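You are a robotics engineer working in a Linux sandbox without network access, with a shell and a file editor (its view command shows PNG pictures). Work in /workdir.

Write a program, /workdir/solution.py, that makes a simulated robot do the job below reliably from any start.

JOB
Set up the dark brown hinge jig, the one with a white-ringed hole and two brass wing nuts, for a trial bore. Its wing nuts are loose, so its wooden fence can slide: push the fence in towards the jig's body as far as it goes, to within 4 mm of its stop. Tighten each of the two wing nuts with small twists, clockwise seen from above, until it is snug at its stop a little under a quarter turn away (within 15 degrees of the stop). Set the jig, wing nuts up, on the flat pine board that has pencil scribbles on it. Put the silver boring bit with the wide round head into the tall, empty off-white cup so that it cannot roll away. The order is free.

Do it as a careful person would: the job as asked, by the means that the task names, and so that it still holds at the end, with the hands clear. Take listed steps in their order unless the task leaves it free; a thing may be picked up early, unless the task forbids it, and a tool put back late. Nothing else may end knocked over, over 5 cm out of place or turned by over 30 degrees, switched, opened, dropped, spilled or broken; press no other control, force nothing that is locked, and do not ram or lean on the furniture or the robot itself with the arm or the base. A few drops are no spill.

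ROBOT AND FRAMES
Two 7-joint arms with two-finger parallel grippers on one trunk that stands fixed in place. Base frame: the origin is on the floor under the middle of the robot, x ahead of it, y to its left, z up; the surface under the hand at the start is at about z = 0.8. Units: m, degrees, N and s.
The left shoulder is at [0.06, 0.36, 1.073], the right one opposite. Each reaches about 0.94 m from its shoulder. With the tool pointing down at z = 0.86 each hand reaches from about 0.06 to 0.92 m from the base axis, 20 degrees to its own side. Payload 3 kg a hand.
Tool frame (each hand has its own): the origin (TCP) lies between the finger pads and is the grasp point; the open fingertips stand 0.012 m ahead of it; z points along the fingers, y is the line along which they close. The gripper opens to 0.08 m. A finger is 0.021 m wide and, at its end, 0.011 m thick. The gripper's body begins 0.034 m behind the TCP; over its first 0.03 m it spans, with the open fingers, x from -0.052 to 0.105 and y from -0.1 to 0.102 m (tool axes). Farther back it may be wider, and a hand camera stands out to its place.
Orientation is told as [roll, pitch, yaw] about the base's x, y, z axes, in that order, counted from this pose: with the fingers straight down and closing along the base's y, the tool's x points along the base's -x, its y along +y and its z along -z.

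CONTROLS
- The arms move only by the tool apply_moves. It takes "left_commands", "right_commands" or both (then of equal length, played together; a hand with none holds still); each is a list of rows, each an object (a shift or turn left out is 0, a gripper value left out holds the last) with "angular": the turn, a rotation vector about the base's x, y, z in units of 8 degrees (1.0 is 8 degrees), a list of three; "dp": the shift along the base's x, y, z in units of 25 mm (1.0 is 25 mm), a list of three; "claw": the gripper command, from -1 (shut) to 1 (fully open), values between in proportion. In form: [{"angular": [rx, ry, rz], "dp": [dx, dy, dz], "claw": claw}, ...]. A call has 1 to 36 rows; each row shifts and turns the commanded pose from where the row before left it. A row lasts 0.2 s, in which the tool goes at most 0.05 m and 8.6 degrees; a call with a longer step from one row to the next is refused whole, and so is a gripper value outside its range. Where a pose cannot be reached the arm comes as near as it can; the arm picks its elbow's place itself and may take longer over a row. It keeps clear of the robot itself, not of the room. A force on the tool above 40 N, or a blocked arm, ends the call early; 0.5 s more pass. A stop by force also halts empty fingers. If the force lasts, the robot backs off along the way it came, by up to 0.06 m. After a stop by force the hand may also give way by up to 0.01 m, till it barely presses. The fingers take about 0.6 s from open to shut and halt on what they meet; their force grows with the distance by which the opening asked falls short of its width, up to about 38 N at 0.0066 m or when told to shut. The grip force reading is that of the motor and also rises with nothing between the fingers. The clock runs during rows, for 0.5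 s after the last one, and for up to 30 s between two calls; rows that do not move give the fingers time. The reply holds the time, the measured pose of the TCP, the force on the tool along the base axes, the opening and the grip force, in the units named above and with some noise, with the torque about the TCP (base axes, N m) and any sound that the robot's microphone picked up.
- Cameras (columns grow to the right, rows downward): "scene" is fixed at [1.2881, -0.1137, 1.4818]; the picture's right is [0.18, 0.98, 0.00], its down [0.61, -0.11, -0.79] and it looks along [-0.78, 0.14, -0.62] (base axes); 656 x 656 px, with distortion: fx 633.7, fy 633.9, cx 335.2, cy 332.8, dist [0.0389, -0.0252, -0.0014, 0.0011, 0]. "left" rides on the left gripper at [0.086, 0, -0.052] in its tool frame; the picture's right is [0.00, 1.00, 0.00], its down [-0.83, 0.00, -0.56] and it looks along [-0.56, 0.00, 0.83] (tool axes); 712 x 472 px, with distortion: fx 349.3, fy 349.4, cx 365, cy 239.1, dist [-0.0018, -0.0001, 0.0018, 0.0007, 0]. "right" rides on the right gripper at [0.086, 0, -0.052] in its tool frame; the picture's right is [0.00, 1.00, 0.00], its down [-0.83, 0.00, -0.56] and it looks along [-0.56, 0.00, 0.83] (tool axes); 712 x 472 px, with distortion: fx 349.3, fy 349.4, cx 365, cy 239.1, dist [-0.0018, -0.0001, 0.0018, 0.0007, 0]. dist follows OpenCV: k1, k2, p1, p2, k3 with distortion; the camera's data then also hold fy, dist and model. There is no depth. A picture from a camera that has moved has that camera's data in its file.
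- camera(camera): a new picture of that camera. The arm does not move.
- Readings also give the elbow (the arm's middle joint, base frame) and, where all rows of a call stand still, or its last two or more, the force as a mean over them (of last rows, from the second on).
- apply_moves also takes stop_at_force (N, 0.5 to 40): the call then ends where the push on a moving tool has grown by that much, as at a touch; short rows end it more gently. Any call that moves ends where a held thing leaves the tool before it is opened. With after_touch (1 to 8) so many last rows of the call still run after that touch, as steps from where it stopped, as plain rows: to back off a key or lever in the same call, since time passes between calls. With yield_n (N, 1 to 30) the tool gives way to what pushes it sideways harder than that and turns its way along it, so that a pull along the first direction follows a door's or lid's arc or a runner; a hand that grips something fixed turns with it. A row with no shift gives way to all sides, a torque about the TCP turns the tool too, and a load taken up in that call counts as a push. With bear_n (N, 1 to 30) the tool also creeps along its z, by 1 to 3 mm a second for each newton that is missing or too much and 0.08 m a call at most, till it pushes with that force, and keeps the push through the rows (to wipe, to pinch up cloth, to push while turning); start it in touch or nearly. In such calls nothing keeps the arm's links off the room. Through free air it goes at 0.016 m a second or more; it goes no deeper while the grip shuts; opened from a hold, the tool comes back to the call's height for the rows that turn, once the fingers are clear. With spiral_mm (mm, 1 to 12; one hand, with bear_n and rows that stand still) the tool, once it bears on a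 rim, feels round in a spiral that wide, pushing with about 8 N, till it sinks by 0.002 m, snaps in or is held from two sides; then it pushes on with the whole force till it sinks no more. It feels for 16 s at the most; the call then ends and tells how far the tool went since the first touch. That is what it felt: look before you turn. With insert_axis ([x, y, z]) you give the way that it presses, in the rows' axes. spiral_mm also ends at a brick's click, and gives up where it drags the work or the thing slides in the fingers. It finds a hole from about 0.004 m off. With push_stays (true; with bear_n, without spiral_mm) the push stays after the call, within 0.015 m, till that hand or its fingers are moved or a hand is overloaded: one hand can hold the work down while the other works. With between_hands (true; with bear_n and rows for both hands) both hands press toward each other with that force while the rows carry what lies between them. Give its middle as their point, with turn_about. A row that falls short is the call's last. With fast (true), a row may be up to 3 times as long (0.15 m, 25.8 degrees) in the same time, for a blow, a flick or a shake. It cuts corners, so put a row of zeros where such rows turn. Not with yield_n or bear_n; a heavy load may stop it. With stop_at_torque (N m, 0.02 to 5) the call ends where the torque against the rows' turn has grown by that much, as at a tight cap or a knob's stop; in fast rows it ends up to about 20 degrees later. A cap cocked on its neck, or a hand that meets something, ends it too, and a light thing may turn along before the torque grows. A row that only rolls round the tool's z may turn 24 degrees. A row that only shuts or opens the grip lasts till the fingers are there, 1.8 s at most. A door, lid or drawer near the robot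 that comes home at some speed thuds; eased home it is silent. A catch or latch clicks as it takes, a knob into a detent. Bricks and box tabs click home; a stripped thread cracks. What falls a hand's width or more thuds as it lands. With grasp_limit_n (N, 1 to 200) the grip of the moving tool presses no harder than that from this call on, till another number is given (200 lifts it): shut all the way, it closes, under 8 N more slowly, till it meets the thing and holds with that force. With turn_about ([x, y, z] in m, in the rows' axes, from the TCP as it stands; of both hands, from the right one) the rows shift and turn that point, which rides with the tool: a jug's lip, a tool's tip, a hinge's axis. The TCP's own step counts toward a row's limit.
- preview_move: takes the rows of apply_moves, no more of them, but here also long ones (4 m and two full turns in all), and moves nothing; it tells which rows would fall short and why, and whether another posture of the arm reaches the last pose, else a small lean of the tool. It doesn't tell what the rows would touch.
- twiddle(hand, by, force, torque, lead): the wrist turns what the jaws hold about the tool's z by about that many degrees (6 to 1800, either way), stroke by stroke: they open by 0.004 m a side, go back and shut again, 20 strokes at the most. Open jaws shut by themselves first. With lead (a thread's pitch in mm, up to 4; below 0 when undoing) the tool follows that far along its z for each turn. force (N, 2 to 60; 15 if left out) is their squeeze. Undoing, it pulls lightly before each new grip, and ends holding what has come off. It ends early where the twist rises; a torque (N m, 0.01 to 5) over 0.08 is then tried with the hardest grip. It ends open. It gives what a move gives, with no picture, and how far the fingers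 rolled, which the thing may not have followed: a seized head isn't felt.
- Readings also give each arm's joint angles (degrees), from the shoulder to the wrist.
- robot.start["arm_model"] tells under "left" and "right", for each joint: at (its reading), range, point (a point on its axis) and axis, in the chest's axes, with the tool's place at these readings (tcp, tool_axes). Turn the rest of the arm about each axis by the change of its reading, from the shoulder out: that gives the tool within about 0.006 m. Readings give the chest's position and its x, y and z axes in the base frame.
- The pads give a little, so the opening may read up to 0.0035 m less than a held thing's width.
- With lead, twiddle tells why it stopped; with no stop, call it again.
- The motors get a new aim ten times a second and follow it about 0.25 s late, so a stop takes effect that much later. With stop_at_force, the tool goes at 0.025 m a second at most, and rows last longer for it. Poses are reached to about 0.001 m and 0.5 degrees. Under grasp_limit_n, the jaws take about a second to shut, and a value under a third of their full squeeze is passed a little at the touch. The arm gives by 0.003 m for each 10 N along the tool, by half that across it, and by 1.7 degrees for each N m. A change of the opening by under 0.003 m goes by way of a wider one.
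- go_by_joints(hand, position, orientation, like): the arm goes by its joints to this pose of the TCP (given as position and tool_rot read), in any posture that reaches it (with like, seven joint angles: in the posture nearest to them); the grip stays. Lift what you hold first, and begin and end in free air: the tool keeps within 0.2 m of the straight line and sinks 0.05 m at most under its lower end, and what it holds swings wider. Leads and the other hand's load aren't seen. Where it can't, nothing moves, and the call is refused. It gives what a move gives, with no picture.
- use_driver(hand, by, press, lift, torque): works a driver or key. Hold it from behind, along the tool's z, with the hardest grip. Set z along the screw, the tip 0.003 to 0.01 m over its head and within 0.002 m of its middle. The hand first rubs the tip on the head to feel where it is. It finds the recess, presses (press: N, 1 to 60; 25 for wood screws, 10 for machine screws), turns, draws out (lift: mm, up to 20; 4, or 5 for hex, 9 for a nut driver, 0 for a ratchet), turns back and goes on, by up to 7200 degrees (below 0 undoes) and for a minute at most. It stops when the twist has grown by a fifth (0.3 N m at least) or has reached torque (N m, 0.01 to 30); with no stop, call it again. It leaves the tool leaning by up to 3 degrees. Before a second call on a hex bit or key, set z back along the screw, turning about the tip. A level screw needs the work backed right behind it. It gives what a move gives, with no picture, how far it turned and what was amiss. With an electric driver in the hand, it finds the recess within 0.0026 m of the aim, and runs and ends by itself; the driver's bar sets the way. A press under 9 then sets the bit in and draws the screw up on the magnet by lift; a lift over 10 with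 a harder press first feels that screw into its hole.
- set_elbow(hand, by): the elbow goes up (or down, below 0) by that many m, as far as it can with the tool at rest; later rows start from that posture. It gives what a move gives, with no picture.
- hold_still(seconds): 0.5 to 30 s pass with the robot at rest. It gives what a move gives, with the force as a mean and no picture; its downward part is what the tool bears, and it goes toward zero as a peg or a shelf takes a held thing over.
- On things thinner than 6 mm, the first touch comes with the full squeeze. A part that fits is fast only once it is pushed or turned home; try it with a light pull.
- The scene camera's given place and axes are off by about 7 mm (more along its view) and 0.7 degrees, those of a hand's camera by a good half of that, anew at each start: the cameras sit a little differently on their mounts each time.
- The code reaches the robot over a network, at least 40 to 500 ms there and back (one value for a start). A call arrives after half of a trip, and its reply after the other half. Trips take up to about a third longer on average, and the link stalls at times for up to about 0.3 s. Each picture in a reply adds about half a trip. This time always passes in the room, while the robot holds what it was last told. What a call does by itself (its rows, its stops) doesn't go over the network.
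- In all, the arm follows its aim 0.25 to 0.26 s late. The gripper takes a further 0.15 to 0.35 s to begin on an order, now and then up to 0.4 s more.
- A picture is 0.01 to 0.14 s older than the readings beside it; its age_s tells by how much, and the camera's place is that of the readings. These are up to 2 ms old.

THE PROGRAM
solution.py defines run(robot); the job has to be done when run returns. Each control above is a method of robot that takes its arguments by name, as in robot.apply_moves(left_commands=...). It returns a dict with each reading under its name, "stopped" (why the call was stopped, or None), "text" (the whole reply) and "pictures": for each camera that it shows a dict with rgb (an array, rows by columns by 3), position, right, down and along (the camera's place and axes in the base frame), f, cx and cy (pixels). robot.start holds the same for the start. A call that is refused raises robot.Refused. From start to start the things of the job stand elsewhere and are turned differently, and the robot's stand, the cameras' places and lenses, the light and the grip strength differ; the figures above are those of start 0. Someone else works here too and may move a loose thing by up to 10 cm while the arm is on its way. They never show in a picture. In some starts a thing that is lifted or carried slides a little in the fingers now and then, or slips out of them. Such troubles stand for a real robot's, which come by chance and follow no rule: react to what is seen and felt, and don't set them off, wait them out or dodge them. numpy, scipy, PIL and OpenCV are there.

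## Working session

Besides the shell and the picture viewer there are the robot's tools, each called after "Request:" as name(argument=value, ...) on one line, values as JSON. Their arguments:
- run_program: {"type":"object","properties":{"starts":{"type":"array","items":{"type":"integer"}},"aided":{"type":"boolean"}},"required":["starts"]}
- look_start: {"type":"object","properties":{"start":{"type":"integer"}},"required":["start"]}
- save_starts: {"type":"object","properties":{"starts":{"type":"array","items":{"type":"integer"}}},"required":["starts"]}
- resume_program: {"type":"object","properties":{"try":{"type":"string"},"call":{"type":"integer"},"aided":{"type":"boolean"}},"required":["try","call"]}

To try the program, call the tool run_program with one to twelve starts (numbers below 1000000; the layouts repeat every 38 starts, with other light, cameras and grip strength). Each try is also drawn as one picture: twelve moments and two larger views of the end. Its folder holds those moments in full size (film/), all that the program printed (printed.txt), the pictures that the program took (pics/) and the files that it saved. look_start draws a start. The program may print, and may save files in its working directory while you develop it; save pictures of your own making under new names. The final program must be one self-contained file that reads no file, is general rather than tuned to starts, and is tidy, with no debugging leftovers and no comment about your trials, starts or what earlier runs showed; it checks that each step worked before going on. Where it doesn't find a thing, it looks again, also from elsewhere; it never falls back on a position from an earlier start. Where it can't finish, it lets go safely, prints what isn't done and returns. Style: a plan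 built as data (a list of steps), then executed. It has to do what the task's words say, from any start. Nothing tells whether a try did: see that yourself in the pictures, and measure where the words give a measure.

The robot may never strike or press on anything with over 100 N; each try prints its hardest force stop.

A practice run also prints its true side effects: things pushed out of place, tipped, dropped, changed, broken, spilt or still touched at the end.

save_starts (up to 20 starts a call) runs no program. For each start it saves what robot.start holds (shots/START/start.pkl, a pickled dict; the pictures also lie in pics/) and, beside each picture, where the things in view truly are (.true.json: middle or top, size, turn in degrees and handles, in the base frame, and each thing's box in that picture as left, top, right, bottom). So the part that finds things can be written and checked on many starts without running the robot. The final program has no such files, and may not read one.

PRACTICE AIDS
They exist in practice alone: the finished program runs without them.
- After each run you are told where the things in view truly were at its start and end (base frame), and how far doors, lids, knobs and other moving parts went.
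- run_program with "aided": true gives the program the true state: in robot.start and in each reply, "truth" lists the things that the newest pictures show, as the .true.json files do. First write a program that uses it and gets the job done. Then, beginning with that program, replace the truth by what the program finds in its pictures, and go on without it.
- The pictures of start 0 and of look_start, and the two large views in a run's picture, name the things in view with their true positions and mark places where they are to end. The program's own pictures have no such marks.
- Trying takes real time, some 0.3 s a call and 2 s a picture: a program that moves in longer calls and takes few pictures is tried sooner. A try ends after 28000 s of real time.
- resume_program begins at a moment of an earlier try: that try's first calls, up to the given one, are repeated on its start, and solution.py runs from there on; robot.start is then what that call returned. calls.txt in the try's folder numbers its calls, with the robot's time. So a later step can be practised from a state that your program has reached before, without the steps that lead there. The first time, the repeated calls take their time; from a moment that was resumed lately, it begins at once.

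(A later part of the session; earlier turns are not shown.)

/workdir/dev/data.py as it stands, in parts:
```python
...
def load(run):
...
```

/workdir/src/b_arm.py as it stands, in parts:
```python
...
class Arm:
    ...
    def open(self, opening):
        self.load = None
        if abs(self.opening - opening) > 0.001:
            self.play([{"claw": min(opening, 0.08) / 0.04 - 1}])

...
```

```bash
cd /workdir; cat src/c_pic.py; cat dev/find.py
```

```text
# ---------------------------------------------------------------------------------------------------- pictures

def blur(image, sigma):
    return cv2.GaussianBlur(image, (0, 0), sigma)


def box(image, size):
    return cv2.blur(image, (size, size))


def disc(radius):
    return cv2.getStructuringElement(cv2.MORPH_ELLIPSE, (2 * radius + 1,) * 2)


def sample(layer, pixels):
    values = cv2.remap(layer, pixels.reshape(-1, pixels.shape[-2], 2).astype(np.float32), None, cv2.INTER_LINEAR)
    return values.reshape(pixels.shape[:-1] + layer.shape[2:])


def edge_field(tones, clear, axes):
    """For each cell: the cosine and sine of twice the direction of the edge there, and the edge's strength."""
    du, dv = np.gradient(tones * np.float32([1, 2, 2]), axis=axes)
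    uu, uv, vv = (du * du).sum(2), (du * dv).sum(2), (dv * dv).sum(2)
    scale = clear / (uu + vv + 12 * np.median((uu + vv)[clear]) + 1e-9)
    return np.dstack([(vv - uu) * scale, -2 * uv * scale, (uu + vv) * scale]).astype(np.float32)


class Grid:
    """Square cells on a level plane: rows run along the base's x, columns along its y."""

    def __init__(self, centre, half_x, half_y, cell):
        self.cell = cell
        self.shape = (2 * round(half_x / cell) + 1, 2 * round(half_y / cell) + 1)
        self.corner = np.array(centre[:2]) - cell * (np.array(self.shape) // 2)

    def places(self, cells, z):
        xy = self.corner + self.cell * np.asarray(cells)
        return np.concatenate([xy, np.full(xy.shape[:-1] + (1,), z)], -1)

    def plane(self):
        return self.places(np.moveaxis(np.indices(self.shape), 0, -1), TABLE)

    def index(self, places):
        cells = np.rint((places[..., :2] - self.corner) / self.cell).astype(int)
        return np.clip(cells[..., 0], 0, self.shape[0] - 1), np.clip(cells[..., 1], 0, self.shape[1] - 1)


WORKSPACE = Grid((0.62, -0.03), 0.46, 0.79, 0.003)


class Picture:
    """A hand camera's picture without its lens distortion.

    tones holds brightness, redness and yellowness as logarithms, measured from the picture's usual (the table's).
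    clear is 1 where the picture shows the bench as it is now.
    """

    def __init__(self, data, mount, opening):
        self.mount = mount
        self.lens = np.array([[data["f"], 0, data["cx"]], [0, data.get("fy", data["f"]), data["cy"]], [0, 0, 1]])
        self.place = np.array(data["position"], float)
        self.axes = Rotation.from_matrix(np.array([data["right"], data["down"], data["along"]]).T).as_matrix()
        rgb = np.ascontiguousarray(data["rgb"], np.uint8)
        maps = cv2.initUndistortRectifyMap(self.lens, np.array(data.get("dist", np.zeros(5)), float), None, self.lens,
                                           rgb.shape[1::-1], cv2.CV_32FC1)
        rgb = cv2.remap(rgb, *maps, cv2.INTER_CUBIC, borderMode=cv2.BORDER_REPLICATE).astype(np.float32) + 8
        self.clear = np.zeros(rgb.shape[:2], np.float32)
        self.clear[4:-4, 4:-4] = 1
        for side in (-1, 1):
            finger = [(x, side * (opening / 2 + y), z) for x in (-0.015, 0.015)
                      for y, z in ((-0.007, 0.018), (0.016, 0.018), (-0.007, -0.04), (0.034, -0.04))]
            pixels = (finger - CAMERA_AT) @ (self.lens @ CAMERA_AXES).T
            self.hide(pixels[:, :2] / pixels[:, 2:])
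        red, green, blue = cv2.split(np.log(rgb))
        soft = max(1, 0.28 / (self.place[2] - TABLE))
        tones = np.dstack([blur(np.log(rgb.mean(2)), 0.8 * soft), blur(red - green, 1.3 * soft), blur(green - blue, 1.3 * soft)])
        self.tones = tones - np.median(tones[::4, ::4][self.clear[::4, ::4] > 0], axis=0)
        self.edges = edge_field(self.tones, self.clear > 0, (1, 0))

    def hide(self, pixels):
        cv2.fillConvexPoly(self.clear, cv2.convexHull(np.clip(pixels, -5000, 5000).astype(np.int32)), 0)

    def pose(self, mount=None):
        mount = self.mount if mount is None else mount
        return self.place + self.axes @ mount[:3], self.axes @ Rotation.from_rotvec(mount[3:]).as_matrix()

    def project(self, places):
        place, axes = self.pose()
        seen = (places - place.astype(places.dtype)) @ (axes @ self.lens.T).astype(places.dtype)
        return seen[..., :2] / np.maximum(seen[..., 2:], 1e-3)

    def cast(self, pixels, mount=None):
        """Where the rays through these pixels meet the table."""
        place, axes = self.pose(mount)
        rays = np.c_[pixels, np.ones(len(pixels))] @ (axes @ np.linalg.inv(self.lens)).T
        return place + rays * ((TABLE - place[2]) / rays[:, 2:])

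    def shows(self, places):
        return sample(self.clear, self.project(np.atleast_2d(places))) > 0.99

    def flat(self, layer, grid, z):
        """A layer of this picture as seen from above, were everything at the level z."""
        place, axes = self.pose()
        to_room = np.c_[[0, grid.cell, 0], [grid.cell, 0, 0], np.r_[grid.corner, z] - place]
        return cv2.warpPerspective(layer, self.lens @ axes.T @ to_room, grid.shape[::-1],
                                   flags=cv2.INTER_LINEAR | cv2.WARP_INVERSE_MAP)

    def softened(self, grid):
        """The tones, blurred to suit the grid's cells, with clear as a fourth layer."""
        sigma = 0.33 * grid.cell * self.lens[0, 0] / (self.place[2] - TABLE)
        return np.dstack([blur(self.tones, sigma), cv2.erode(self.clear, disc(round(3 * sigma) + 1))])


def table_matches(a, b):
    """Pixels of two pictures that show the same spots of the table's grain."""
    middle = np.array([[a.lens[0, 2], 200.0]])
    grid = Grid((a.cast(middle)[0] + b.cast(middle)[0]) / 2, 0.27, 0.33, 0.0012)
    half, reach, grains, both = 15, 16, [], np.ones(grid.shape, np.float32)
    for picture in (a, b):
        light = picture.flat(picture.tones, grid, TABLE)[..., 0]
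        detail = light - blur(light, 3)
        grains.append(detail / np.sqrt(blur(detail * detail, 6) + 1e-5))
        both *= picture.flat(picture.clear, grid, TABLE)
    both = cv2.erode(both, np.ones((2 * half + 13,) * 2)) > 0.99
    spots, shifts, edge = [], [], half + reach
    for row, col in itertools.product(*(range(edge, size - edge, 27) for size in grid.shape)):
        if not both[row, col]:
            continue
        fit = cv2.matchTemplate(grains[1][row - edge:row + edge + 1, col - edge:col + edge + 1],
                                grains[0][row - half:row + half + 1, col - half:col + half + 1], cv2.TM_CCOEFF_NORMED)
        i, j = np.unravel_index(fit.argmax(), fit.shape)
        if min(i, j) > 0 and max(i, j) < 2 * reach:
            best, peaks = fit[i, j], ((i, fit[i - 1:i + 2, j].copy()), (j, fit[i, j - 1:j + 2].copy()))
            fit[max(i - 3, 0):i + 4, max(j - 3, 0):j + 4] = 0
            if best > max(0.35, 1.4 * fit.max()):
                spots.append((row, col))
                shifts.append([k - reach + (v[0] - v[2]) / (2 * (v[0] + v[2] - 2 * v[1]) - 1e-9) for k, v in peaks])
    spots, shifts = np.reshape(spots, (-1, 2)), np.reshape(shifts, (-1, 2))
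    return a.project(grid.places(spots, TABLE)), b.project(grid.places(spots + shifts, TABLE))


def fit_mount(pictures, mount):
    """The shift and turn of a hand camera under which its pictures agree on the table's grain."""
    matches = [(a, b, *table_matches(a, b)) for a, b in itertools.combinations(pictures, 2) if apart(a.place, b.place) < 0.45]
    spread = np.array([0.003] * 3 + [0.006] * 3)

    def misfit(guess):
        gaps = [(a.cast(one, guess) - b.cast(two, guess))[:, :2] for a, b, one, two in matches]
        return 1000 * np.concatenate(gaps + [np.zeros((0, 2))])

    for scale, power in ((4.0, 0.5), (1.5, 0.75), (0.6, 1), (0.5, 1)):
        weights = (1 + (misfit(mount) ** 2).sum(1, keepdims=True) / scale ** 2) ** -power
        mount = least_squares(lambda guess: np.r_[(weights * misfit(guess)).ravel(), guess / spread], mount, x_scale=spread).x
    return mount
import itertools
import cv2
import numpy as np
from scipy.spatial.transform import Rotation
from kin import *
from pic import *
UP = np.array([0.0, 0.0, 1.0])

def prepare(p):
    logs = np.log(p.rgb.astype(np.float32) + 8)
    red, green, blue = cv2.split(logs)
    p.tones = np.dstack([p.light, red - green, green - blue])
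    xx = xy = yy = 0
    for tone, sigma, gain in zip(cv2.split(p.tones), (0.8, 1.3, 1.3), (1, 2, 2)):
        dy, dx = np.gradient(gain * blur(tone, sigma))
        xx, xy, yy = xx + dx * dx, xy + dx * dy, yy + dy * dy
    strength = xx + yy
    scale = strength + K * np.median(strength)
    p.edges = np.dstack([(yy - xx) / scale, -2 * xy / scale])
K=12

def sample(layer, pixels):
    flat = pixels.reshape(-1, pixels.shape[-2], 2).astype(np.float32)
    got = cv2.remap(layer, flat, None, cv2.INTER_LINEAR)
    return got.reshape(pixels.shape[:-1] + layer.shape[2:])

def line(a, b, facing=UP, weight=1.0):
    a, b = np.array(a, float), np.array(b, float)
    length = np.linalg.norm(b - a)
    count = int(length / 3) + 1
    return [np.r_[(a + (b - a) * (k + 0.5) / count) / 1000, (b - a) / length, facing, weight] for k in range(count)]

def loop(corners, z, weight=1.0):
    return [e for a, b in zip(corners, corners[1:] + corners[:1]) for e in line((*a, z), (*b, z), UP, weight)]

def block(corners, top):
    feet = [e for a, b in zip(corners, corners[1:] + corners[:1])
            for e in line((*a, 0), (*b, 0), np.array([b[1] - a[1], a[0] - b[0], 0]) / np.hypot(b[1] - a[1], a[0] - b[0]), 0.5)]
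    return loop(corners, top) + feet

def rectangle(x0, x1, y0, y1):
    return [(x0, y0), (x1, y0), (x1, y1), (x0, y1)]

def circle(x, y, radius, count=40):
    return [(x + radius * np.cos(a), y + radius * np.sin(a)) for a in np.arange(count) * 2 * np.pi / count]

def tube(x0, x1, radius):
    pass

JIG = np.array(block([(-70, -39), (70, -39), (70, 25), (56, 39), (-56, 39), (-70, 25)], 24)
               + loop(circle(0, 3, 17.5), 24, 1.5) + loop(circle(0, 3, 24), 24, 2) + loop(rectangle(31, 61, 15, 27), 24, 2))
FENCE = np.array(block(rectangle(-74, 74, -69.5, -49.5), 26))
BOARD = np.array(block(rectangle(-140, 140, -44.5, 44.5), 19))
CUP = np.array(loop(circle(0, 0, 40), 90) + loop(circle(0, 0, 37.5), 90))
def bit_model():
    edges=[]
    for y in (-5,-2.5,0,2.5,5): edges+=line((2,y,0),(70,y,0),UP,1 if abs(y)==5 else .5)
    for y in (-5,0,5): edges+=line((80,y,0),(105,y,0),UP,-.7)+line((-45,y,0),(-22,y,0),UP,-.7)
    edges+=line((72,-4,0),(72,4,0),UP,3)
    ring=circle(0,0,17.5,36)
    for x in (-14,0):
        for a,b in zip(ring,ring[1:]+ring[:1]):
            edges+=line((x,*a),(x,*b),np.array([(x+7)/7*.5,a[0]/17.5,a[1]/17.5]),1.5)
    return np.array(edges)
BIT=bit_model()

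def frames(poses):
    return Rotation.from_euler("ZYX", poses[..., 3:], degrees=True).as_matrix()

def agreement(model, poses, pictures):
    rots = frames(poses).transpose(0, 2, 1).astype(np.float32)
    model=model.astype(np.float32)
    places, along, facing = model[:, :3] @ rots + poses[:, None, :3].astype(np.float32), model[:, 3:6] @ rots, model[:, 6:9] @ rots
    total = full = 0
    for picture in pictures:
        pixels = picture.project(places)
        way = picture.project(places + 0.002 * along) - pixels
        u, v = np.moveaxis(way / (np.linalg.norm(way, axis=2, keepdims=True) + 1e-6), 2, 0)
        edges = sample(picture.edges, pixels)
        weights = model[:, 9] * sample(picture.clear, pixels) * (((picture.told_place.astype(np.float32) - places) * facing).sum(2) > 0)
        total = total + (weights * (edges[..., 0] * (u * u - v * v) + edges[..., 1] * 2 * u * v)).sum(1)
        full = full + np.maximum(weights, 0).sum(1)
    return total / (full + 0.2 * np.maximum(model[:, 9],0).sum())

def refine(model, pose, pictures, spread, rounds=14):
    dice = np.random.default_rng(0)
    spread = np.array(spread, float)
    for _ in range(rounds):
        poses = pose + spread * dice.standard_normal((60, 6))
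        poses[0] = pose
        best = poses[np.argsort(-agreement(model, poses, pictures))[:8]]
        spread = 0.55 * spread + 0.45 * np.sqrt(((best - pose) ** 2).mean(0))
        pose = best.mean(0)
    return pose, agreement(model, pose[None], pictures)[0]

def edge_field(pictures, grid, z):
    total = count = 0
    for p in pictures:
        sigma = 0.35 * grid.cell * p.lens[0, 0] / (p.told_place[2] - z)
        clear = cv2.erode(p.flat(p.clear, grid, z), np.ones((5, 5))) > 0.99
        tones = p.flat(blur(p.tones, sigma), grid, z) * np.float32([1, 2, 2])
        dx, dy = np.gradient(tones, axis=(0, 1))
        xx, xy, yy = (dx * dx).sum(2), (dx * dy).sum(2), (dy * dy).sum(2)
        if clear.any():
            scale = clear / (xx + yy + K * np.median((xx + yy)[clear]))
            total, count = total + np.dstack([(yy - xx) * scale, -2 * xy * scale]), count + clear
    return (total / (count + 0.5)[..., None]).astype(np.float32)

def search(model, level, base, pictures, grid, yaws, keep=8):
    field = edge_field(pictures, grid, base + level)
    model = model[(np.abs(model[:, 2] - model[0,2]) < 0.006)]
    half = int(np.hypot(model[:, 0], model[:, 1]).max() / grid.cell) + 2
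    best, best_yaw = np.full(grid.shape, -1.0), np.zeros(grid.shape)
    for yaw in yaws:
        cells = np.rint(model[:, :3] @ turn(yaw).T / grid.cell).astype(int) + half
        u, v, _ = (model[:, 3:6] @ turn(yaw).T).T
        stencil = np.zeros((2 * half + 1, 2 * half + 1, 2), np.float32)
        np.add.at(stencil, (cells[:, 0], cells[:, 1]), np.c_[u * u - v * v, 2 * u * v] * model[:, 9:] / np.maximum(model[:, 9], 0).sum())
        fit = sum(cv2.filter2D(field[..., k], -1, stencil[..., k], borderType=cv2.BORDER_CONSTANT) for k in (0, 1))
        best_yaw[fit > best] = yaw
        best = np.maximum(best, fit)
    peaks = np.argwhere(best == cv2.dilate(best, np.ones((9, 9))))
    peaks = peaks[np.argsort(-best[tuple(peaks.T)])[:keep]]
    return [(np.r_[grid.places(peak, base), best_yaw[tuple(peak)], 0, 0],best[tuple(peak)]) for peak in peaks]
```

```bash
cd /workdir; cat dev/relief2.py; cat dev/relief.py; cat dev/data.py; cat dev/t_find.py; cat dev/t4.py; cat dev/mont.py; cat dev/cover.py
```

```text
import sys,time,glob;sys.path.insert(0,'dev')
from data import *
from mont import mont
from hm1 import col
from relief import smoothed

def relief(ps,grid,levels,KC=1.,jump=1.5,step=.25,win=5,pw=1.):
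    layers=[]
    for p in ps:
        sigma=.4*grid.cell*p.lens[0,0]/(p.told_place[2]-TABLE)
        rgb=np.log(p.rgb.astype(np.float32)+8)
        l=blur(p.light,sigma); l-=np.median(l)
        w=blur(rgb[...,0]-rgb[...,2],sigma); w-=np.median(w)
        layers.append(np.dstack([l,w,cv2.erode(p.clear,np.ones((11,11)))]))
    C=[]
    for z in levels:
        S=Q=N=L=LL=0
        for p,layer in zip(ps,layers):
            l,w,c=cv2.split(p.flat(layer,grid,z)); c=(c>.99).astype(np.float32)
            d=l-box(l,5); u=d/np.sqrt(box(d*d,5)+1e-4)*c
            S=S+u;Q=Q+u*u;N=N+c
            v=(l+2*w)*c; L=L+v;LL=LL+v*v
        pairs=box(N*(N-1),win)
        agree=box(S*S-Q,win)/(pairs+PRI)
        spread=np.sqrt(np.maximum(LL-L*L/np.maximum(N,1),0)/np.maximum(N-1,1))
        C.append(np.where(N>1,-agree+KC*np.minimum(box(spread,3),.6),.2*KC))
        if z==levels[0]: n=N
    C=np.stack(C,2).astype(np.float32)
    C[...,0]-=BIAS
    return C,n
PRI=2;BIAS=.05
if __name__=='__main__':
    ims=[]
    for run in ('009_start49','009_start62','009_start70','009_start51'):
        P,m=loadcal('runs/'+run)
        grid=Grid([.62,0],.45,.72,.003); levels=np.arange(.8,.92,.004)
        for KC in (0,.7):
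            t=time.time();C,n=relief(P,grid,levels,KC);t1=time.time()
            S=smoothed(C,1.2,.2);print(t1-t,time.time()-t1)
            h=levels[S.argmin(2)]-.8; a=col(h); a[n<2]=0; a[n==2]//=2
            ims.append(a)
        W=sum(p.flat(p.clear,grid,.81) for p in P)+1e-3
        ims.append((sum(p.flat(p.rgb*p.clear[...,None],grid,.81) for p in P)/W[...,None]).astype(np.uint8)[:,:,::-1])
    mont(ims,'dev/v.png',3,1.1)
import sys,time,glob;sys.path.insert(0,'dev')
from data import *
from mont import mont
from hm1 import col

def smoothed(cost, jump, step):
    """Sums the costs along rows and columns, with a price on each change of level."""
    total = np.zeros_like(cost)
    for turned, out in ((cost, total), (cost.transpose(1, 0, 2), total.transpose(1, 0, 2))):
        for order in (range(len(turned)), range(len(turned) - 1, -1, -1)):
            run = np.zeros_like(turned[0])
            for i in order:
                best = np.minimum(run, jump)
                best[:, 1:] = np.minimum(best[:, 1:], run[:, :-1] + step)
                best[:, :-1] = np.minimum(best[:, :-1], run[:, 1:] + step)
                run = turned[i] + best
                run -= run.min(1, keepdims=True)
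                out[i] += run
    return total

def sweep(ps,grid,levels,mode=0,win=5):
    C=[];seen=None
    layers=[]
    for p in ps:
        rgb=blur(np.log(p.rgb.astype(np.float32)+8),.8)
        m=p.flat(p.clear,grid,TABLE)>.99
        layers.append(np.dstack([rgb,cv2.erode(p.clear,np.ones((11,11)))]))
    for z in levels:
        G=[]
        for p,L in zip(ps,layers):
            f=p.flat(L,grid,z); c=f[...,3]>.99; l=f[...,:3].mean(2)
            d=l-blur(l,2.5); G.append((d,np.sqrt(box(d*d,win)+EPS),c,f[...,:3]))
        tot=0;n=0;best=np.full(grid.shape,2,np.float32)
        for (a,va,ca,fa),(b,vb,cb,fb) in itertools.combinations(G,2):
            ok=ca&cb; s=1-box(a*b,win)/(va*vb)+np.minimum(box(np.abs(fa-fb).mean(2),3)*KC,.6)
            tot=tot+s*ok;n=n+ok;best=np.where(ok,np.minimum(best,s),best)
        c=np.where(n>0,(1-KB)*tot/np.maximum(n,1)+KB*best,.9)
        if seen is None: seen=n
        C.append(c)
    C=np.stack(C,2).astype(np.float32)
    return C,seen
EPS=1e-4;KC=1.;KB=.3
if __name__=='__main__':
    ims=[]
    for run,tags in (('008_start6',['hinge boring jig']),('009_start49',['hinge boring jig']),('009_start62',['hinge boring jig']),('009_start70',['hinge cup bit']),('009_start51',['pencil-marked pine board']),('009_start74',['pencil-marked pine board'])):
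        P,m=loadcal('runs/'+run)
        ps=[p for p in P if p.tag in tags]
        c=ps[0].truth[tags[0]]['centre']
        grid=Grid(c,.24,.24,.002); levels=np.arange(.8,.92,.004)
        t=time.time();C,n=sweep(ps,grid,levels);t1=time.time()
        S=smoothed(C,2.,.3);print(t1-t,time.time()-t1,[np.round(p.told_place-c,2).tolist() for p in ps])
        h=levels[S.argmin(2)]-.8; a=col(h); a[n<1]=0; a[(n>0)&(n<3)]//=2
        b=col(levels[C.argmin(2)]-.8); b[n<1]=0
        ims+=[ps[1].flat(ps[1].rgb,grid,.824)[:,:,::-1],a,b]
    mont(ims,'dev/v.png',6,1.1)
import pickle,glob,cv2,numpy as np,os
from pic import *
def load(run):
    log=pickle.load(open(f'{run}/log.pkl','rb'))
    fs=sorted(f for f in glob.glob(f'{run}/pics/*.png') if '/000_' not in f)
    assert len(fs)==len(log)
    mounts={'left':np.zeros(6),'right':np.zeros(6)}; P=[]
    for f,l in zip(fs,log):
        d=dict(l['pic']); d['rgb']=cv2.imread(f)[:,:,::-1]
        p=Picture(d,mounts[l['hand']]); p.hide_fingers(.08); p.hand=l['hand']; p.tag=l['tag']; p.truth=l['truth']; P.append(p)
    return P,mounts
def calibrate(P,mounts,verbose=False,sel=lambda p:True):
    out={}
    for h in mounts:
        ps=[p for p in P if p.hand==h and sel(p)]; M=[]
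        mounts[h][:]=0
        for a,b in itertools.combinations(ps,2):
            if np.linalg.norm(a.told_place-b.told_place)>.35: continue
            one,two=table_matches(a,b)
            if len(one)>5: M.append((a,b,one,two))
        m,res=fit_mount(M,np.zeros(6)); mounts[h][:]=m
        if verbose: print(h,np.round(m[:3]*1000,1),np.round(np.degrees(m[3:]),2),'pairs',len(M),'n',len(res)//2,'med',np.round(np.median(abs(res)),2))
def loadcal(run):
    P,m=load(run); f=f'{run}/mounts.pkl'
    if os.path.exists(f):
        for h,v in pickle.load(open(f,'rb')).items(): m[h][:]=v
    else:
        calibrate(P,m); pickle.dump(m,open(f,'wb'))
    return P,m
import sys,time,glob;sys.path.insert(0,'dev')
from data import *
from find import *
def truth(p,name):
    t=p.truth[name]; c=np.array(t['centre']); 
    if name=='hinge cup bit': return np.r_[(c+turn(t['yaw'])@[-.0275,0,0])[:2],.816,t['yaw'],9,0]
    return np.r_[c[:2],.8,t['yaw'],0,0]
if __name__=='__main__':
  G=Grid([.62,-.03],.43,.76,.003)
  for run in ['runs/008_start6']+sorted(glob.glob('runs/009_*')):
    P,m=loadcal(run)
    for p in P: prepare(p)
    S=[p for p in P if p.tag=='survey']; o=run[-2:]
    for name,model,level,base,yaws in (('hinge boring jig',JIG,.024,.8,range(0,360,4)),('pencil-marked pine board',BOARD,.019,.8,range(0,180,2)),('mixing cup',CUP,.09,.8,[0]),('hinge cup bit',BIT,-.005,.816,range(0,360,6))):
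        t=time.time();C=search(model,level,base,S,G,yaws,30); T=truth(P[-1],name)
        hit=[np.linalg.norm(c[:2]-T[:2])<.012 for c,s in C]
        k=hit.index(True) if any(hit) else -1
        o+=f' | {name[-3:]} r{k} {C[k][1]:.2f}/{[s for (c,s) in C if np.linalg.norm(c[:2]-T[:2])>.08][0]:.2f} {time.time()-t:.1f}s'
    print(o)
import sys,time,glob;sys.path.insert(0,'dev')
from t3 import *
def tones(points,pose,ps,layer='tones'):
    pts=np.array(points)/1000@frames(pose).T+pose[:3]; out=[]
    for p in ps:
        px=p.project(pts)[None]; c=sample(p.clear,px)[0]>.99
        if c.mean()>.6: out.append(sample(getattr(p,layer),px)[0][c].mean(0))
    return np.array(out)
G=Grid([.62,-.03],.43,.76,.003)
ims=[];lab=[]
for run in ['runs/008_start6']+sorted(glob.glob('runs/009_*')):
    P,m=loadcal(run); S=[p for p in P if p.tag=='survey']
    for p in S:
        prepare(p); p.tones-=np.median(p.tones[p.clear>0],0); p.busy=np.linalg.norm(p.edges,axis=2)[...,None]*np.ones(2,np.float32)
    T=truth(P[-1],'hinge cup bit'); C=search(BIT,-.005,.816,S,G,range(0,360,6),60); R=[]
    for c,s0 in C:
        c[4]=9
        sh=tones([(x,0,0) for x in range(0,70,5)],c,S); 
        fl=[tones([(x,y,-8) for x in range(0,90,5)],c,S) for y in(-18,18)]
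        if not(len(sh) and len(fl[0]) and len(fl[1])): continue
        chroma=max(np.abs(a.mean(0)[1:]).sum() for a in [sh]+fl)
        dark=min(a.mean(0)[0] for a in [sh]+fl)
        true=np.linalg.norm(c[:2]-T[:2])<.04
        if chroma>.2 or dark<-.8:
            if true: print('gated true',chroma,dark)
            continue
        vis=[p for p in S if sample(p.clear,p.project(c[None,None,:3]))[0,0]>.5]
        pose,s=refine(BIT,c,vis,[.006,.006,0,4,0,0],8)
        R.append((s,np.linalg.norm(pose[:2]-T[:2])<.01,pose,vis,chroma,dark,s0))
    R.sort(key=lambda r:-r[0]); print(run[-2:],len(R),' '.join('%s%.2f(%d)'%('*' if r[1] else '',r[0],len(r[3])) for r in R[:6]),[np.round(r[4:],2) for r in R if r[1]][:1])
    for r in R[:3]:
        try: ims.append(draw(r[3][0],BIT,r[2])); lab.append('%s %.2f'%(run[-2:],r[0]))
        except Exception: pass
mont(ims,'dev/v.png',9,.75,lab)
import sys,cv2,numpy as np
def mont(files,out,cols=3,scale=1.0,labels=None):
    ims=[cv2.imread(f) if isinstance(f,str) else f for f in files]
    ims=[cv2.resize(i,None,fx=scale,fy=scale,interpolation=cv2.INTER_AREA if scale<1 else cv2.INTER_CUBIC) for i in ims]
    h=max(i.shape[0] for i in ims);w=max(i.shape[1] for i in ims)
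    rows=(len(ims)+cols-1)//cols
    M=np.zeros((rows*h,cols*w,3),np.uint8)
    for k,i in enumerate(ims):
        r,c=divmod(k,cols)
        M[r*h:r*h+i.shape[0],c*w:c*w+i.shape[1]]=i
        if labels: cv2.putText(M,str(labels[k]),(c*w+4,r*h+18),0,0.6,(0,255,255),2)
    cv2.imwrite(out,M)
if __name__=='__main__':
    mont(sys.argv[4:],sys.argv[1],int(sys.argv[2]),float(sys.argv[3]),labels=[f.split('/')[-1][:-4] for f in sys.argv[4:]])
import pickle,sys;sys.path.insert(0,'dev')
exec(open('src/a_head.py').read()+open('src/b_arm.py').read()+open('src/c_pic.py').read())
from mont import mont
st=pickle.load(open('shots/0/start.pkl','rb'))
def cover(S,z=1.24):
    N=0
    for hand,s in(('left',1),('right',-1)):
        ch=Chain(st['arm_model'][hand],np.array(st['chest position']),st['chest axes'])
        for x,y,yaw,pitch in S:
            R=tool(s*yaw,pitch); cam=np.array([x,s*y,z]); q,ok=ch.postures(cam-R@CAMERA_AT,R)
            if s==1 or not ok[0]: print(hand,ok,np.round(np.degrees(q[0])),ch.strain(q).round(2))
            A=CAMERA_AXES@R.T
            p=Picture(dict(f=349,cx=356,cy=236,position=cam,right=A[0],down=A[1],along=A[2],rgb=np.random.randint(0,255,(472,712,3))),np.zeros(6),0)
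            pl=WORKSPACE.plane(); N=N+(p.flat(p.clear,WORKSPACE,.81)>.99)*(apart(pl,cam)<.56)
    im=cv2.applyColorMap(np.clip(N*36,0,255).astype(np.uint8),cv2.COLORMAP_TURBO)
    for x,y in((.25,-.65),(.35,-.7),(.93,.32),(.92,-.23),(.39,.62),(.25,0),(.93,0)):
        i,j=WORKSPACE.index(np.array([x,y])); cv2.circle(im,(int(j),int(i)),8,(255,255,255),1); print(N[i,j],end=' ')
    print(); return im
A=[(.30,.14,20,28),(.30,.6,-10,28),(.48,.56,10,26),(.50,.26,-25,30),(.68,.36,0,12),(.64,.08,-30,12)]
B=[(.36,.30,-15,32),(.38,.66,25,25),(.58,.52,-10,15),(.70,.24,-20,5),(.52,.04,-45,22),(.28,.02,-10,25)]
mont([cover(A),cover(B)],'dev/v.png',2,1.2)
```

```bash
cd /workdir; cat dev/x6.py; cat dev/x7.py; cat dev/summ.py; cat dev/arm0.py; python3 -c "
import json;print(json.dumps(json.load(open('shots/0/pics/000_scene.true.json')))[:5000])"
```

```text
UP=np.array([0,0,1.])
def run(robot):
    arms={h:Arm(robot,h) for h in('left','right')}
    T={t['name']:t for t in robot.start['truth']}
    def jig(tag='',a=None,cam='scene'):
        r=robot.camera(camera=cam); T.update({t['name']:t for t in r['truth']}); j=T['hinge boring jig']; b=T['pencil-marked pine board']
        print(tag,'jig',j['centre'],j['yaw'],j['tilt'],'f',T['jig fence']['now'],'w',T['jig left wing cam']['now'],T['jig right wing cam']['now'],'brd',b['centre'][:2],b['yaw'])
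        c=np.array(j['centre'])-[0,0,.012]; return (lambda x,y,z:c+turn(j['yaw'])@[x,y,z]),j['yaw']
    def show(a,tag,p=None): print('  ',tag,'t',a.reply['time'],'z',a.place[2],'err',None if p is None else np.round((a.place-p)*1000,1),'F',a.force,'T',a.torque,'o',a.opening,a.stopped and a.stopped[:60])
    def jump(a,p,R):
        q,ok=a.chain.postures([p],[R]); assert ok[0]; a.jump(np.array(p),R,q[0])
    J,yaw=jig('start')
    a=arms['left'] if J(0,0,0)[1]>0 else arms['right']; o=arms['right'] if a is arms['left'] else arms['left']
    s=1 if a.hand=='left' else -1
    jump(o,[.35,-s*.45,1.15],tool(0))
    d=np.linalg.norm((J(0,-.05,0)-a.chain.shoulder)[:2])
    if d>.78:
        C=[]
        for sp in [(x,-.0795,.026) for x in(-.06,-.03,0,.03,.06)]+[(x,.025,.024) for x in(-.05,-.035,.035,.05)]+[(0,-.03,.024)]:
            for y in range(0,360,15):
                for pt in(0,10,20,30,40):
                    R=tool(y,pt); p=J(*sp)-R[:,2]*.012+R[:,0]*.0095*(pt>0); C.append((p,R,pt*.002+np.hypot(sp[0],sp[1]+.02),sp,y,pt))
        q,ok=a.chain.postures([c[0]-.006*UP for c in C],[c[1] for c in C])
        k=np.argmin(np.array([c[2] for c in C])+9*~ok+.01*abs(q[:,6]+.5)); p,R=C[k][:2]; print('drag',C[k][3:],ok.sum(),np.round(np.degrees(q[k])))
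        a.grip(0); jump(a,p+.12*UP,R); a.glide((p+.012*UP,R)); show(a,'hover',p)
        a.glide((p-.01*UP,R),pace=.003,stop_at_force=4); show(a,'touch',p)
        p=a.place.copy(); a.read(robot.apply_moves(**{a.hand+'_commands':[{}]*4},bear_n=6)); show(a,'press',p)
        u=(a.chain.shoulder-p)*[1,1,0]; u/=np.linalg.norm(u); u=turn(-20*s)@u
        for k in(1,2,3):
            g=a.place+u*(d-.72)/3; a.glide((g,R),pace=.008,bear_n=6); show(a,'drag',g); jig()
        a.glide((a.place+.13*UP,R)); show(a,'up'); J,yaw=jig('dragged')
    b=T['pencil-marked pine board']; B=np.array(b['centre'])+.0095*UP
    C=[]
    for f in(0,180):
        for g in(0,180):
            C.append((J(0,-.04,.019),tool(yaw+f),B+turn(b['yaw']+g)@[0,-.035,.019],tool(b['yaw']+g+f),f,g))
    q,ok=a.chain.postures([c[0] for c in C],[c[1] for c in C]); q2,ok2=a.chain.postures([c[2] for c in C],[c[3] for c in C])
    k=np.argmin(abs(q[:,6]-q2[:,6])+99*~(ok&ok2)); _,R,pb,Rb,f,g=C[k]; print('pinch',f,g,ok,ok2,np.round(np.degrees(q[k])),np.round(np.degrees(q2[k])))
    a.grip(.08)
    err=np.array(ERR); Y=turn(yaw)[:,1]; Rt=turn(yaw)@turn(0,0,-8)@turn(-yaw)@R
    def tcp(R,y,z):
        w=R[:,1]*np.sign(R[:,1]@Y); return J(0,y,z)+turn(yaw)@err-w*.04-R[:,2]*.012
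    p=tcp(Rt,-.004,.034); jump(a,p+.11*UP,Rt); a.glide((p,Rt)); show(a,'above',p); robot.camera(camera=a.hand)
    p=tcp(Rt,-.004,.016); a.glide((p,Rt),pace=.005,stop_at_force=5); show(a,'in',p); jig()
    p=tcp(Rt,-.015,.016); a.glide((p,Rt),pace=.005); show(a,'hook',p); jig()
    p=tcp(R,-.015,.007); a.glide((p,R),pace=.004,swing=2,stop_at_force=8); show(a,'down',p); jig()
    a.grip(0); show(a,'shut'); J,yaw=jig()
    p=a.place+.08*UP; a.glide((p,R),pace=.02); show(a,'lift',p); jig()
    pb=B+turn(b['yaw']+g)@[0,-.035,.019]
    a.glide(((pb*[1,1,0]+p[2]*UP),Rb),pace=.025); show(a,'carry'); robot.camera(camera=a.hand)
    a.glide((pb+.012*UP,Rb)); a.glide((pb-.01*UP,Rb),pace=.003,stop_at_force=6); show(a,'down',pb); jig()
    a.grip(.064); show(a,'open'); a.glide((a.place+.06*UP,Rb),pace=.015); J,yaw=jig('placed')
    for x,ang in((-.05,100),(.05,60)):
        P=J(x,-.019,.0465); C=[(yaw+ang+f) for f in(0,180)]
        q,ok=a.chain.postures([P]*4,[tool(c+d) for c in C for d in(0,-90)]); good=ok[::2]&ok[1::2]&(abs(q[::2,6]-q[1::2,6])<2)
        w=C[np.argmin(abs(q[::2,6]-a.joints[6])+99*~good)]
        a.grip(.024); a.glide((a.place*[1,1,0]+.96*UP,a.rot)); jump(a,P+.09*UP,tool(w)); a.glide((P+.02*UP,tool(w)));
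        a.glide((P,tool(w)),pace=.005,stop_at_force=5); show(a,'at wing',P)
        for k in range(4):
            a.grip(0); show(a,'shut',P)
            R=tool(w-20.5*(k+1)); rows=[{'angular':[0,0,0]}]*(3 if k else 3)+[{'angular':[0,0,-20.5/8/5]}]*5
            a.read(robot.apply_moves(**{a.hand+'_commands':rows},bear_n=20)); show(a,'twist',P); print('   yaw',wrap(a.reply[a.hand+'_tool_rot'][2]-w)); jig()
            a.grip(.016); show(a,'open',P); a.glide((P,a.rot))
        a.glide((P+.05*UP,a.rot),pace=.015); J,yaw=jig('done')

UP=np.array([0,0,1.])
def run(robot):
    a=Arm(robot,'left')
    def show(tag): print('  ',tag,'t',a.reply['time'],a.place,'F',a.force,'o',a.opening,a.stopped)
    def rows(r,**k): a.read(robot.apply_moves(left_commands=r,**k))
    show('start')
    rows([{'angular':[0,0,0]}]*3+[{'angular':[0,0,-.5]}]*5,bear_n=20); show('twist'); print(a.reply['text'][:400])
    a.read(robot.hold_still(seconds=.5)); show('hold')
    a.grip(.016); show('open')
    rows([{'dp':[0,0,0]}]*2); show('zero')
    rows([{'dp':[0,0,.2]}]); show('+5')
    rows([{'dp':[0,0,.2]}]); show('+5')
    a.glide((np.r_[a.place[:2],.8465],a.rot)); show('to P')
    a.grip(0); show('shut')
    rows([{'angular':[0,0,0]}]*3+[{'angular':[0,0,-.5]}]*5,bear_n=20); show('twist')
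    rows([{'dp':[0,0,0]}]*2); show('zero')
    rows([{'angular':[0,0,-.5]}]*5,bear_n=20); show('twist')
    rows([{'dp':[0,0,0]}]*2,bear_n=1); show('bear1')
    rows([{'dp':[0,0,0]}]*2); show('zero')
    a.grip(.016); show('open')
    rows([{'dp':[0,0,.2]}]); show('+5')
    rows([{'dp':[0,0,1]}]*2); show('+50')
import json,pickle,sys,os
for s in sorted(map(int,os.listdir('shots'))):
    T={}
    vis={}
    for c in ['scene','left','right']:
        for t in json.load(open(f'shots/{s}/pics/000_{c}.true.json'))['things']:
            T[t['name']]=t
            if 'box' in t: vis.setdefault(t['name'],[]).append(c[0])
    st=pickle.load(open(f'shots/{s}/start.pkl','rb'))
    o=f'{s:2d} '
    for n,a in [('hinge boring jig','jig'),('pencil-marked pine board','brd'),('hinge cup bit','bit'),('mixing cup','cup')]:
        t=T.get(n)
        o+=f"{a} {t['centre']} y{t['yaw']:.0f} {''.join(vis.get(n,[]))} | " if t else f'{a} ? | '
    o+=f"f{T.get('jig fence',{}).get('now')} {T.get('jig left wing cam',{}).get('now')} {T.get('jig right wing cam',{}).get('now')}"
    print(o)

class Arm:
    def __init__(self, robot, hand):
        self.robot, self.hand = robot, hand
        start = robot.start
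        self.chain = Chain(start["arm_model"][hand], np.array(start["chest position"]), start["chest axes"])
        self.read(start)

    def read(self, reply):
        self.place = np.array(reply[self.hand + "_position"])
        self.rot = tool(*reply[self.hand + "_tool_rot"][::-1])
        self.joints = np.radians(reply[self.hand + "_joint angles"])
        self.force = np.array(reply.get(self.hand + "_mean force", reply[self.hand + "_ft_force"]))
        self.torque = np.array(reply[self.hand + "_ft_torque"])
        self.opening = reply[self.hand + "_opening"]
        self.stopped = reply.get("stopped")
        self.reply = reply

    def jump(self, place, rot, joints):
        orientation = Rotation.from_matrix(rot @ FINGERS_DOWN).as_euler("xyz", degrees=True)
        self.read(self.robot.go_by_joints(hand=self.hand, position=place.tolist(), orientation=orientation.tolist(),
                                          like=np.degrees(joints).tolist()))

    def glide(self, *poses, pace=0.03, swing=7.0, **options):
        rows, (place, rot) = [], (self.place, self.rot)
        for next_place, next_rot in poses:
            shift, spin = next_place - place, Rotation.from_matrix(next_rot @ rot.T).as_rotvec(degrees=True)
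            count = int(max(np.linalg.norm(shift) / pace, np.linalg.norm(spin) / swing)) + 1
            rows += [{"dp": (shift / count / 0.025).tolist(), "angular": (spin / count / 8).tolist()}] * count
            place, rot = next_place, next_rot
        for first in range(0, len(rows), 36):
            self.read(self.robot.apply_moves(**{self.hand + "_commands": rows[first:first + 36]}, **options))
            if self.stopped:
                break
        return not self.stopped

    def grip(self, opening, **options):
        self.read(self.robot.apply_moves(**{self.hand + "_commands": [{"claw": opening / 0.04 - 1}]}, **options))
{"time_s": 0.0, "things": [{"name": "jig fence", "centre": [0.864, 0.129, 0.813], "handles": [[0.864, 0.131, 0.82]], "moves": "slides", "axis": [0.11, 0.99, 0.0], "now": 0.02, "shut_open": [0.0, 0.02], "box": [436, 486, 501, 607]}, {"name": "jig right wing cam", "centre": [0.808, 0.077, 0.833], "handles": [[0.808, 0.077, 0.837]], "moves": "turns", "axis": [0.0, 0.0, 1.0], "pivot": [0.808, 0.077, 0.824], "now": 80.0, "shut_open": [0.0, 80.0], "box": [408, 490, 433, 509]}, {"name": "jig left wing cam", "centre": [0.907, 0.066, 0.833], "handles": [[0.907, 0.066, 0.837]], "moves": "turns", "axis": [0.0, 0.0, 1.0], "pivot": [0.907, 0.066, 0.824], "now": 80.0, "shut_open": [0.0, 80.0], "box": [421, 565, 449, 583]}, {"name": "hinge boring jig", "centre": [0.855, 0.053, 0.812], "size": [0.14, 0.078, 0.024], "yaw": 174.0, "tilt": 0, "foot_top_z": [0.8, 0.824], "box": [372, 492, 455, 608]}, {"name": "pencil-marked pine board", "centre": [0.355, 0.015, 0.809], "size": [0.28, 0.089, 0.019], "yaw": 121.0, "tilt": 0, "foot_top_z": [0.8, 0.819], "box": [239, 269, 390, 358]}, {"name": "hinge cup bit", "centre": [0.528, -0.166, 0.818], "size": [0.088, 0.035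, 0.037], "yaw": 145.0, "tilt": 0, "foot_top_z": [0.8, 0.837], "box": [195, 369, 237, 407]}, {"name": "mixing cup", "centre": [0.475, 0.229, 0.845], "size": [0.08, 0.078, 0.09], "yaw": -168.0, "tilt": 0, "foot_top_z": [0.8, 0.89], "box": [431, 287, 484, 356]}, {"name": "left long clamp screw handle", "centre": [0.701, -0.218, 0.852], "handles": [[0.682, -0.217, 0.852]], "moves": "turns", "axis": [1.0, -0.06, 0.0], "pivot": [0.692, -0.217, 0.852], "now": 0.0, "shut_open": [-3888.0, 216.0], "box": [166, 422, 192, 517]}, {"name": "left long clamp clutch tab", "centre": [0.739, -0.183, 0.853], "moves": "turns", "axis": [0.0, 0.0, 1.0], "pivot": [0.742, -0.141, 0.853], "now": -0.0, "shut_open": [0.0, 9.0], "box": [199, 466, 246, 476]}, {"name": "left long clamp sliding jaw", "centre": [0.753, -0.166, 0.853], "handles": [[0.752, -0.153, 0.865]], "moves": "slides", "axis": [-1.0, 0.01, 0.0], "now": 0.8765, "shut_open": [0.068, 1.0], "box": [167, 457, 255, 501]}, {"name": "left long clamp swivel pad", "centre": [0.808, -0.224, 0.852], "moves": "slides", "axis": [1.0, -0.06, 0.0], "now": 0.0, "shut_open": [-0.027, 0.002], "box": [160, 517, 182, 533]}, {"name": "copper nail", "centre": [0.615, 0.34, 0.846], "moves": "slides", "axis": [0.0, 0.0, -1.0], "now": 0.0, "shut_open": [-0.012, 0.02], "box": [552, 362, 557, 373]}, {"name": "steel nail", "centre": [0.615, 0.21, 0.846], "moves": "slides", "axis": [0.0, 0.0, -1.0], "now": 0.0, "shut_open": [-0.012, 0.02], "box": [470, 371, 474, 383]}, {"name": "pine block with nails", "centre": [0.615, 0.27, 0.819], "size": [0.26, 0.089, 0.038], "yaw": -90.0, "tilt": 0, "foot_top_z": [0.8, 0.838], "box": [416, 351, 603, 427]}, {"name": "corner block", "centre": [0.884, -0.234, 0.838], "size": [0.12, 0.12, 0.026], "yaw": -90.0, "tilt": 0, "foot_top_z":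 [0.825, 0.851], "box": [103, 532, 220, 651]}, {"name": "sander switch", "centre": [0.755, 0.309, 0.857], "moves": "slides", "axis": [0.0, -1.0, 0.0], "now": 0.0, "shut_open": [0.0, 0.016]}]}
```

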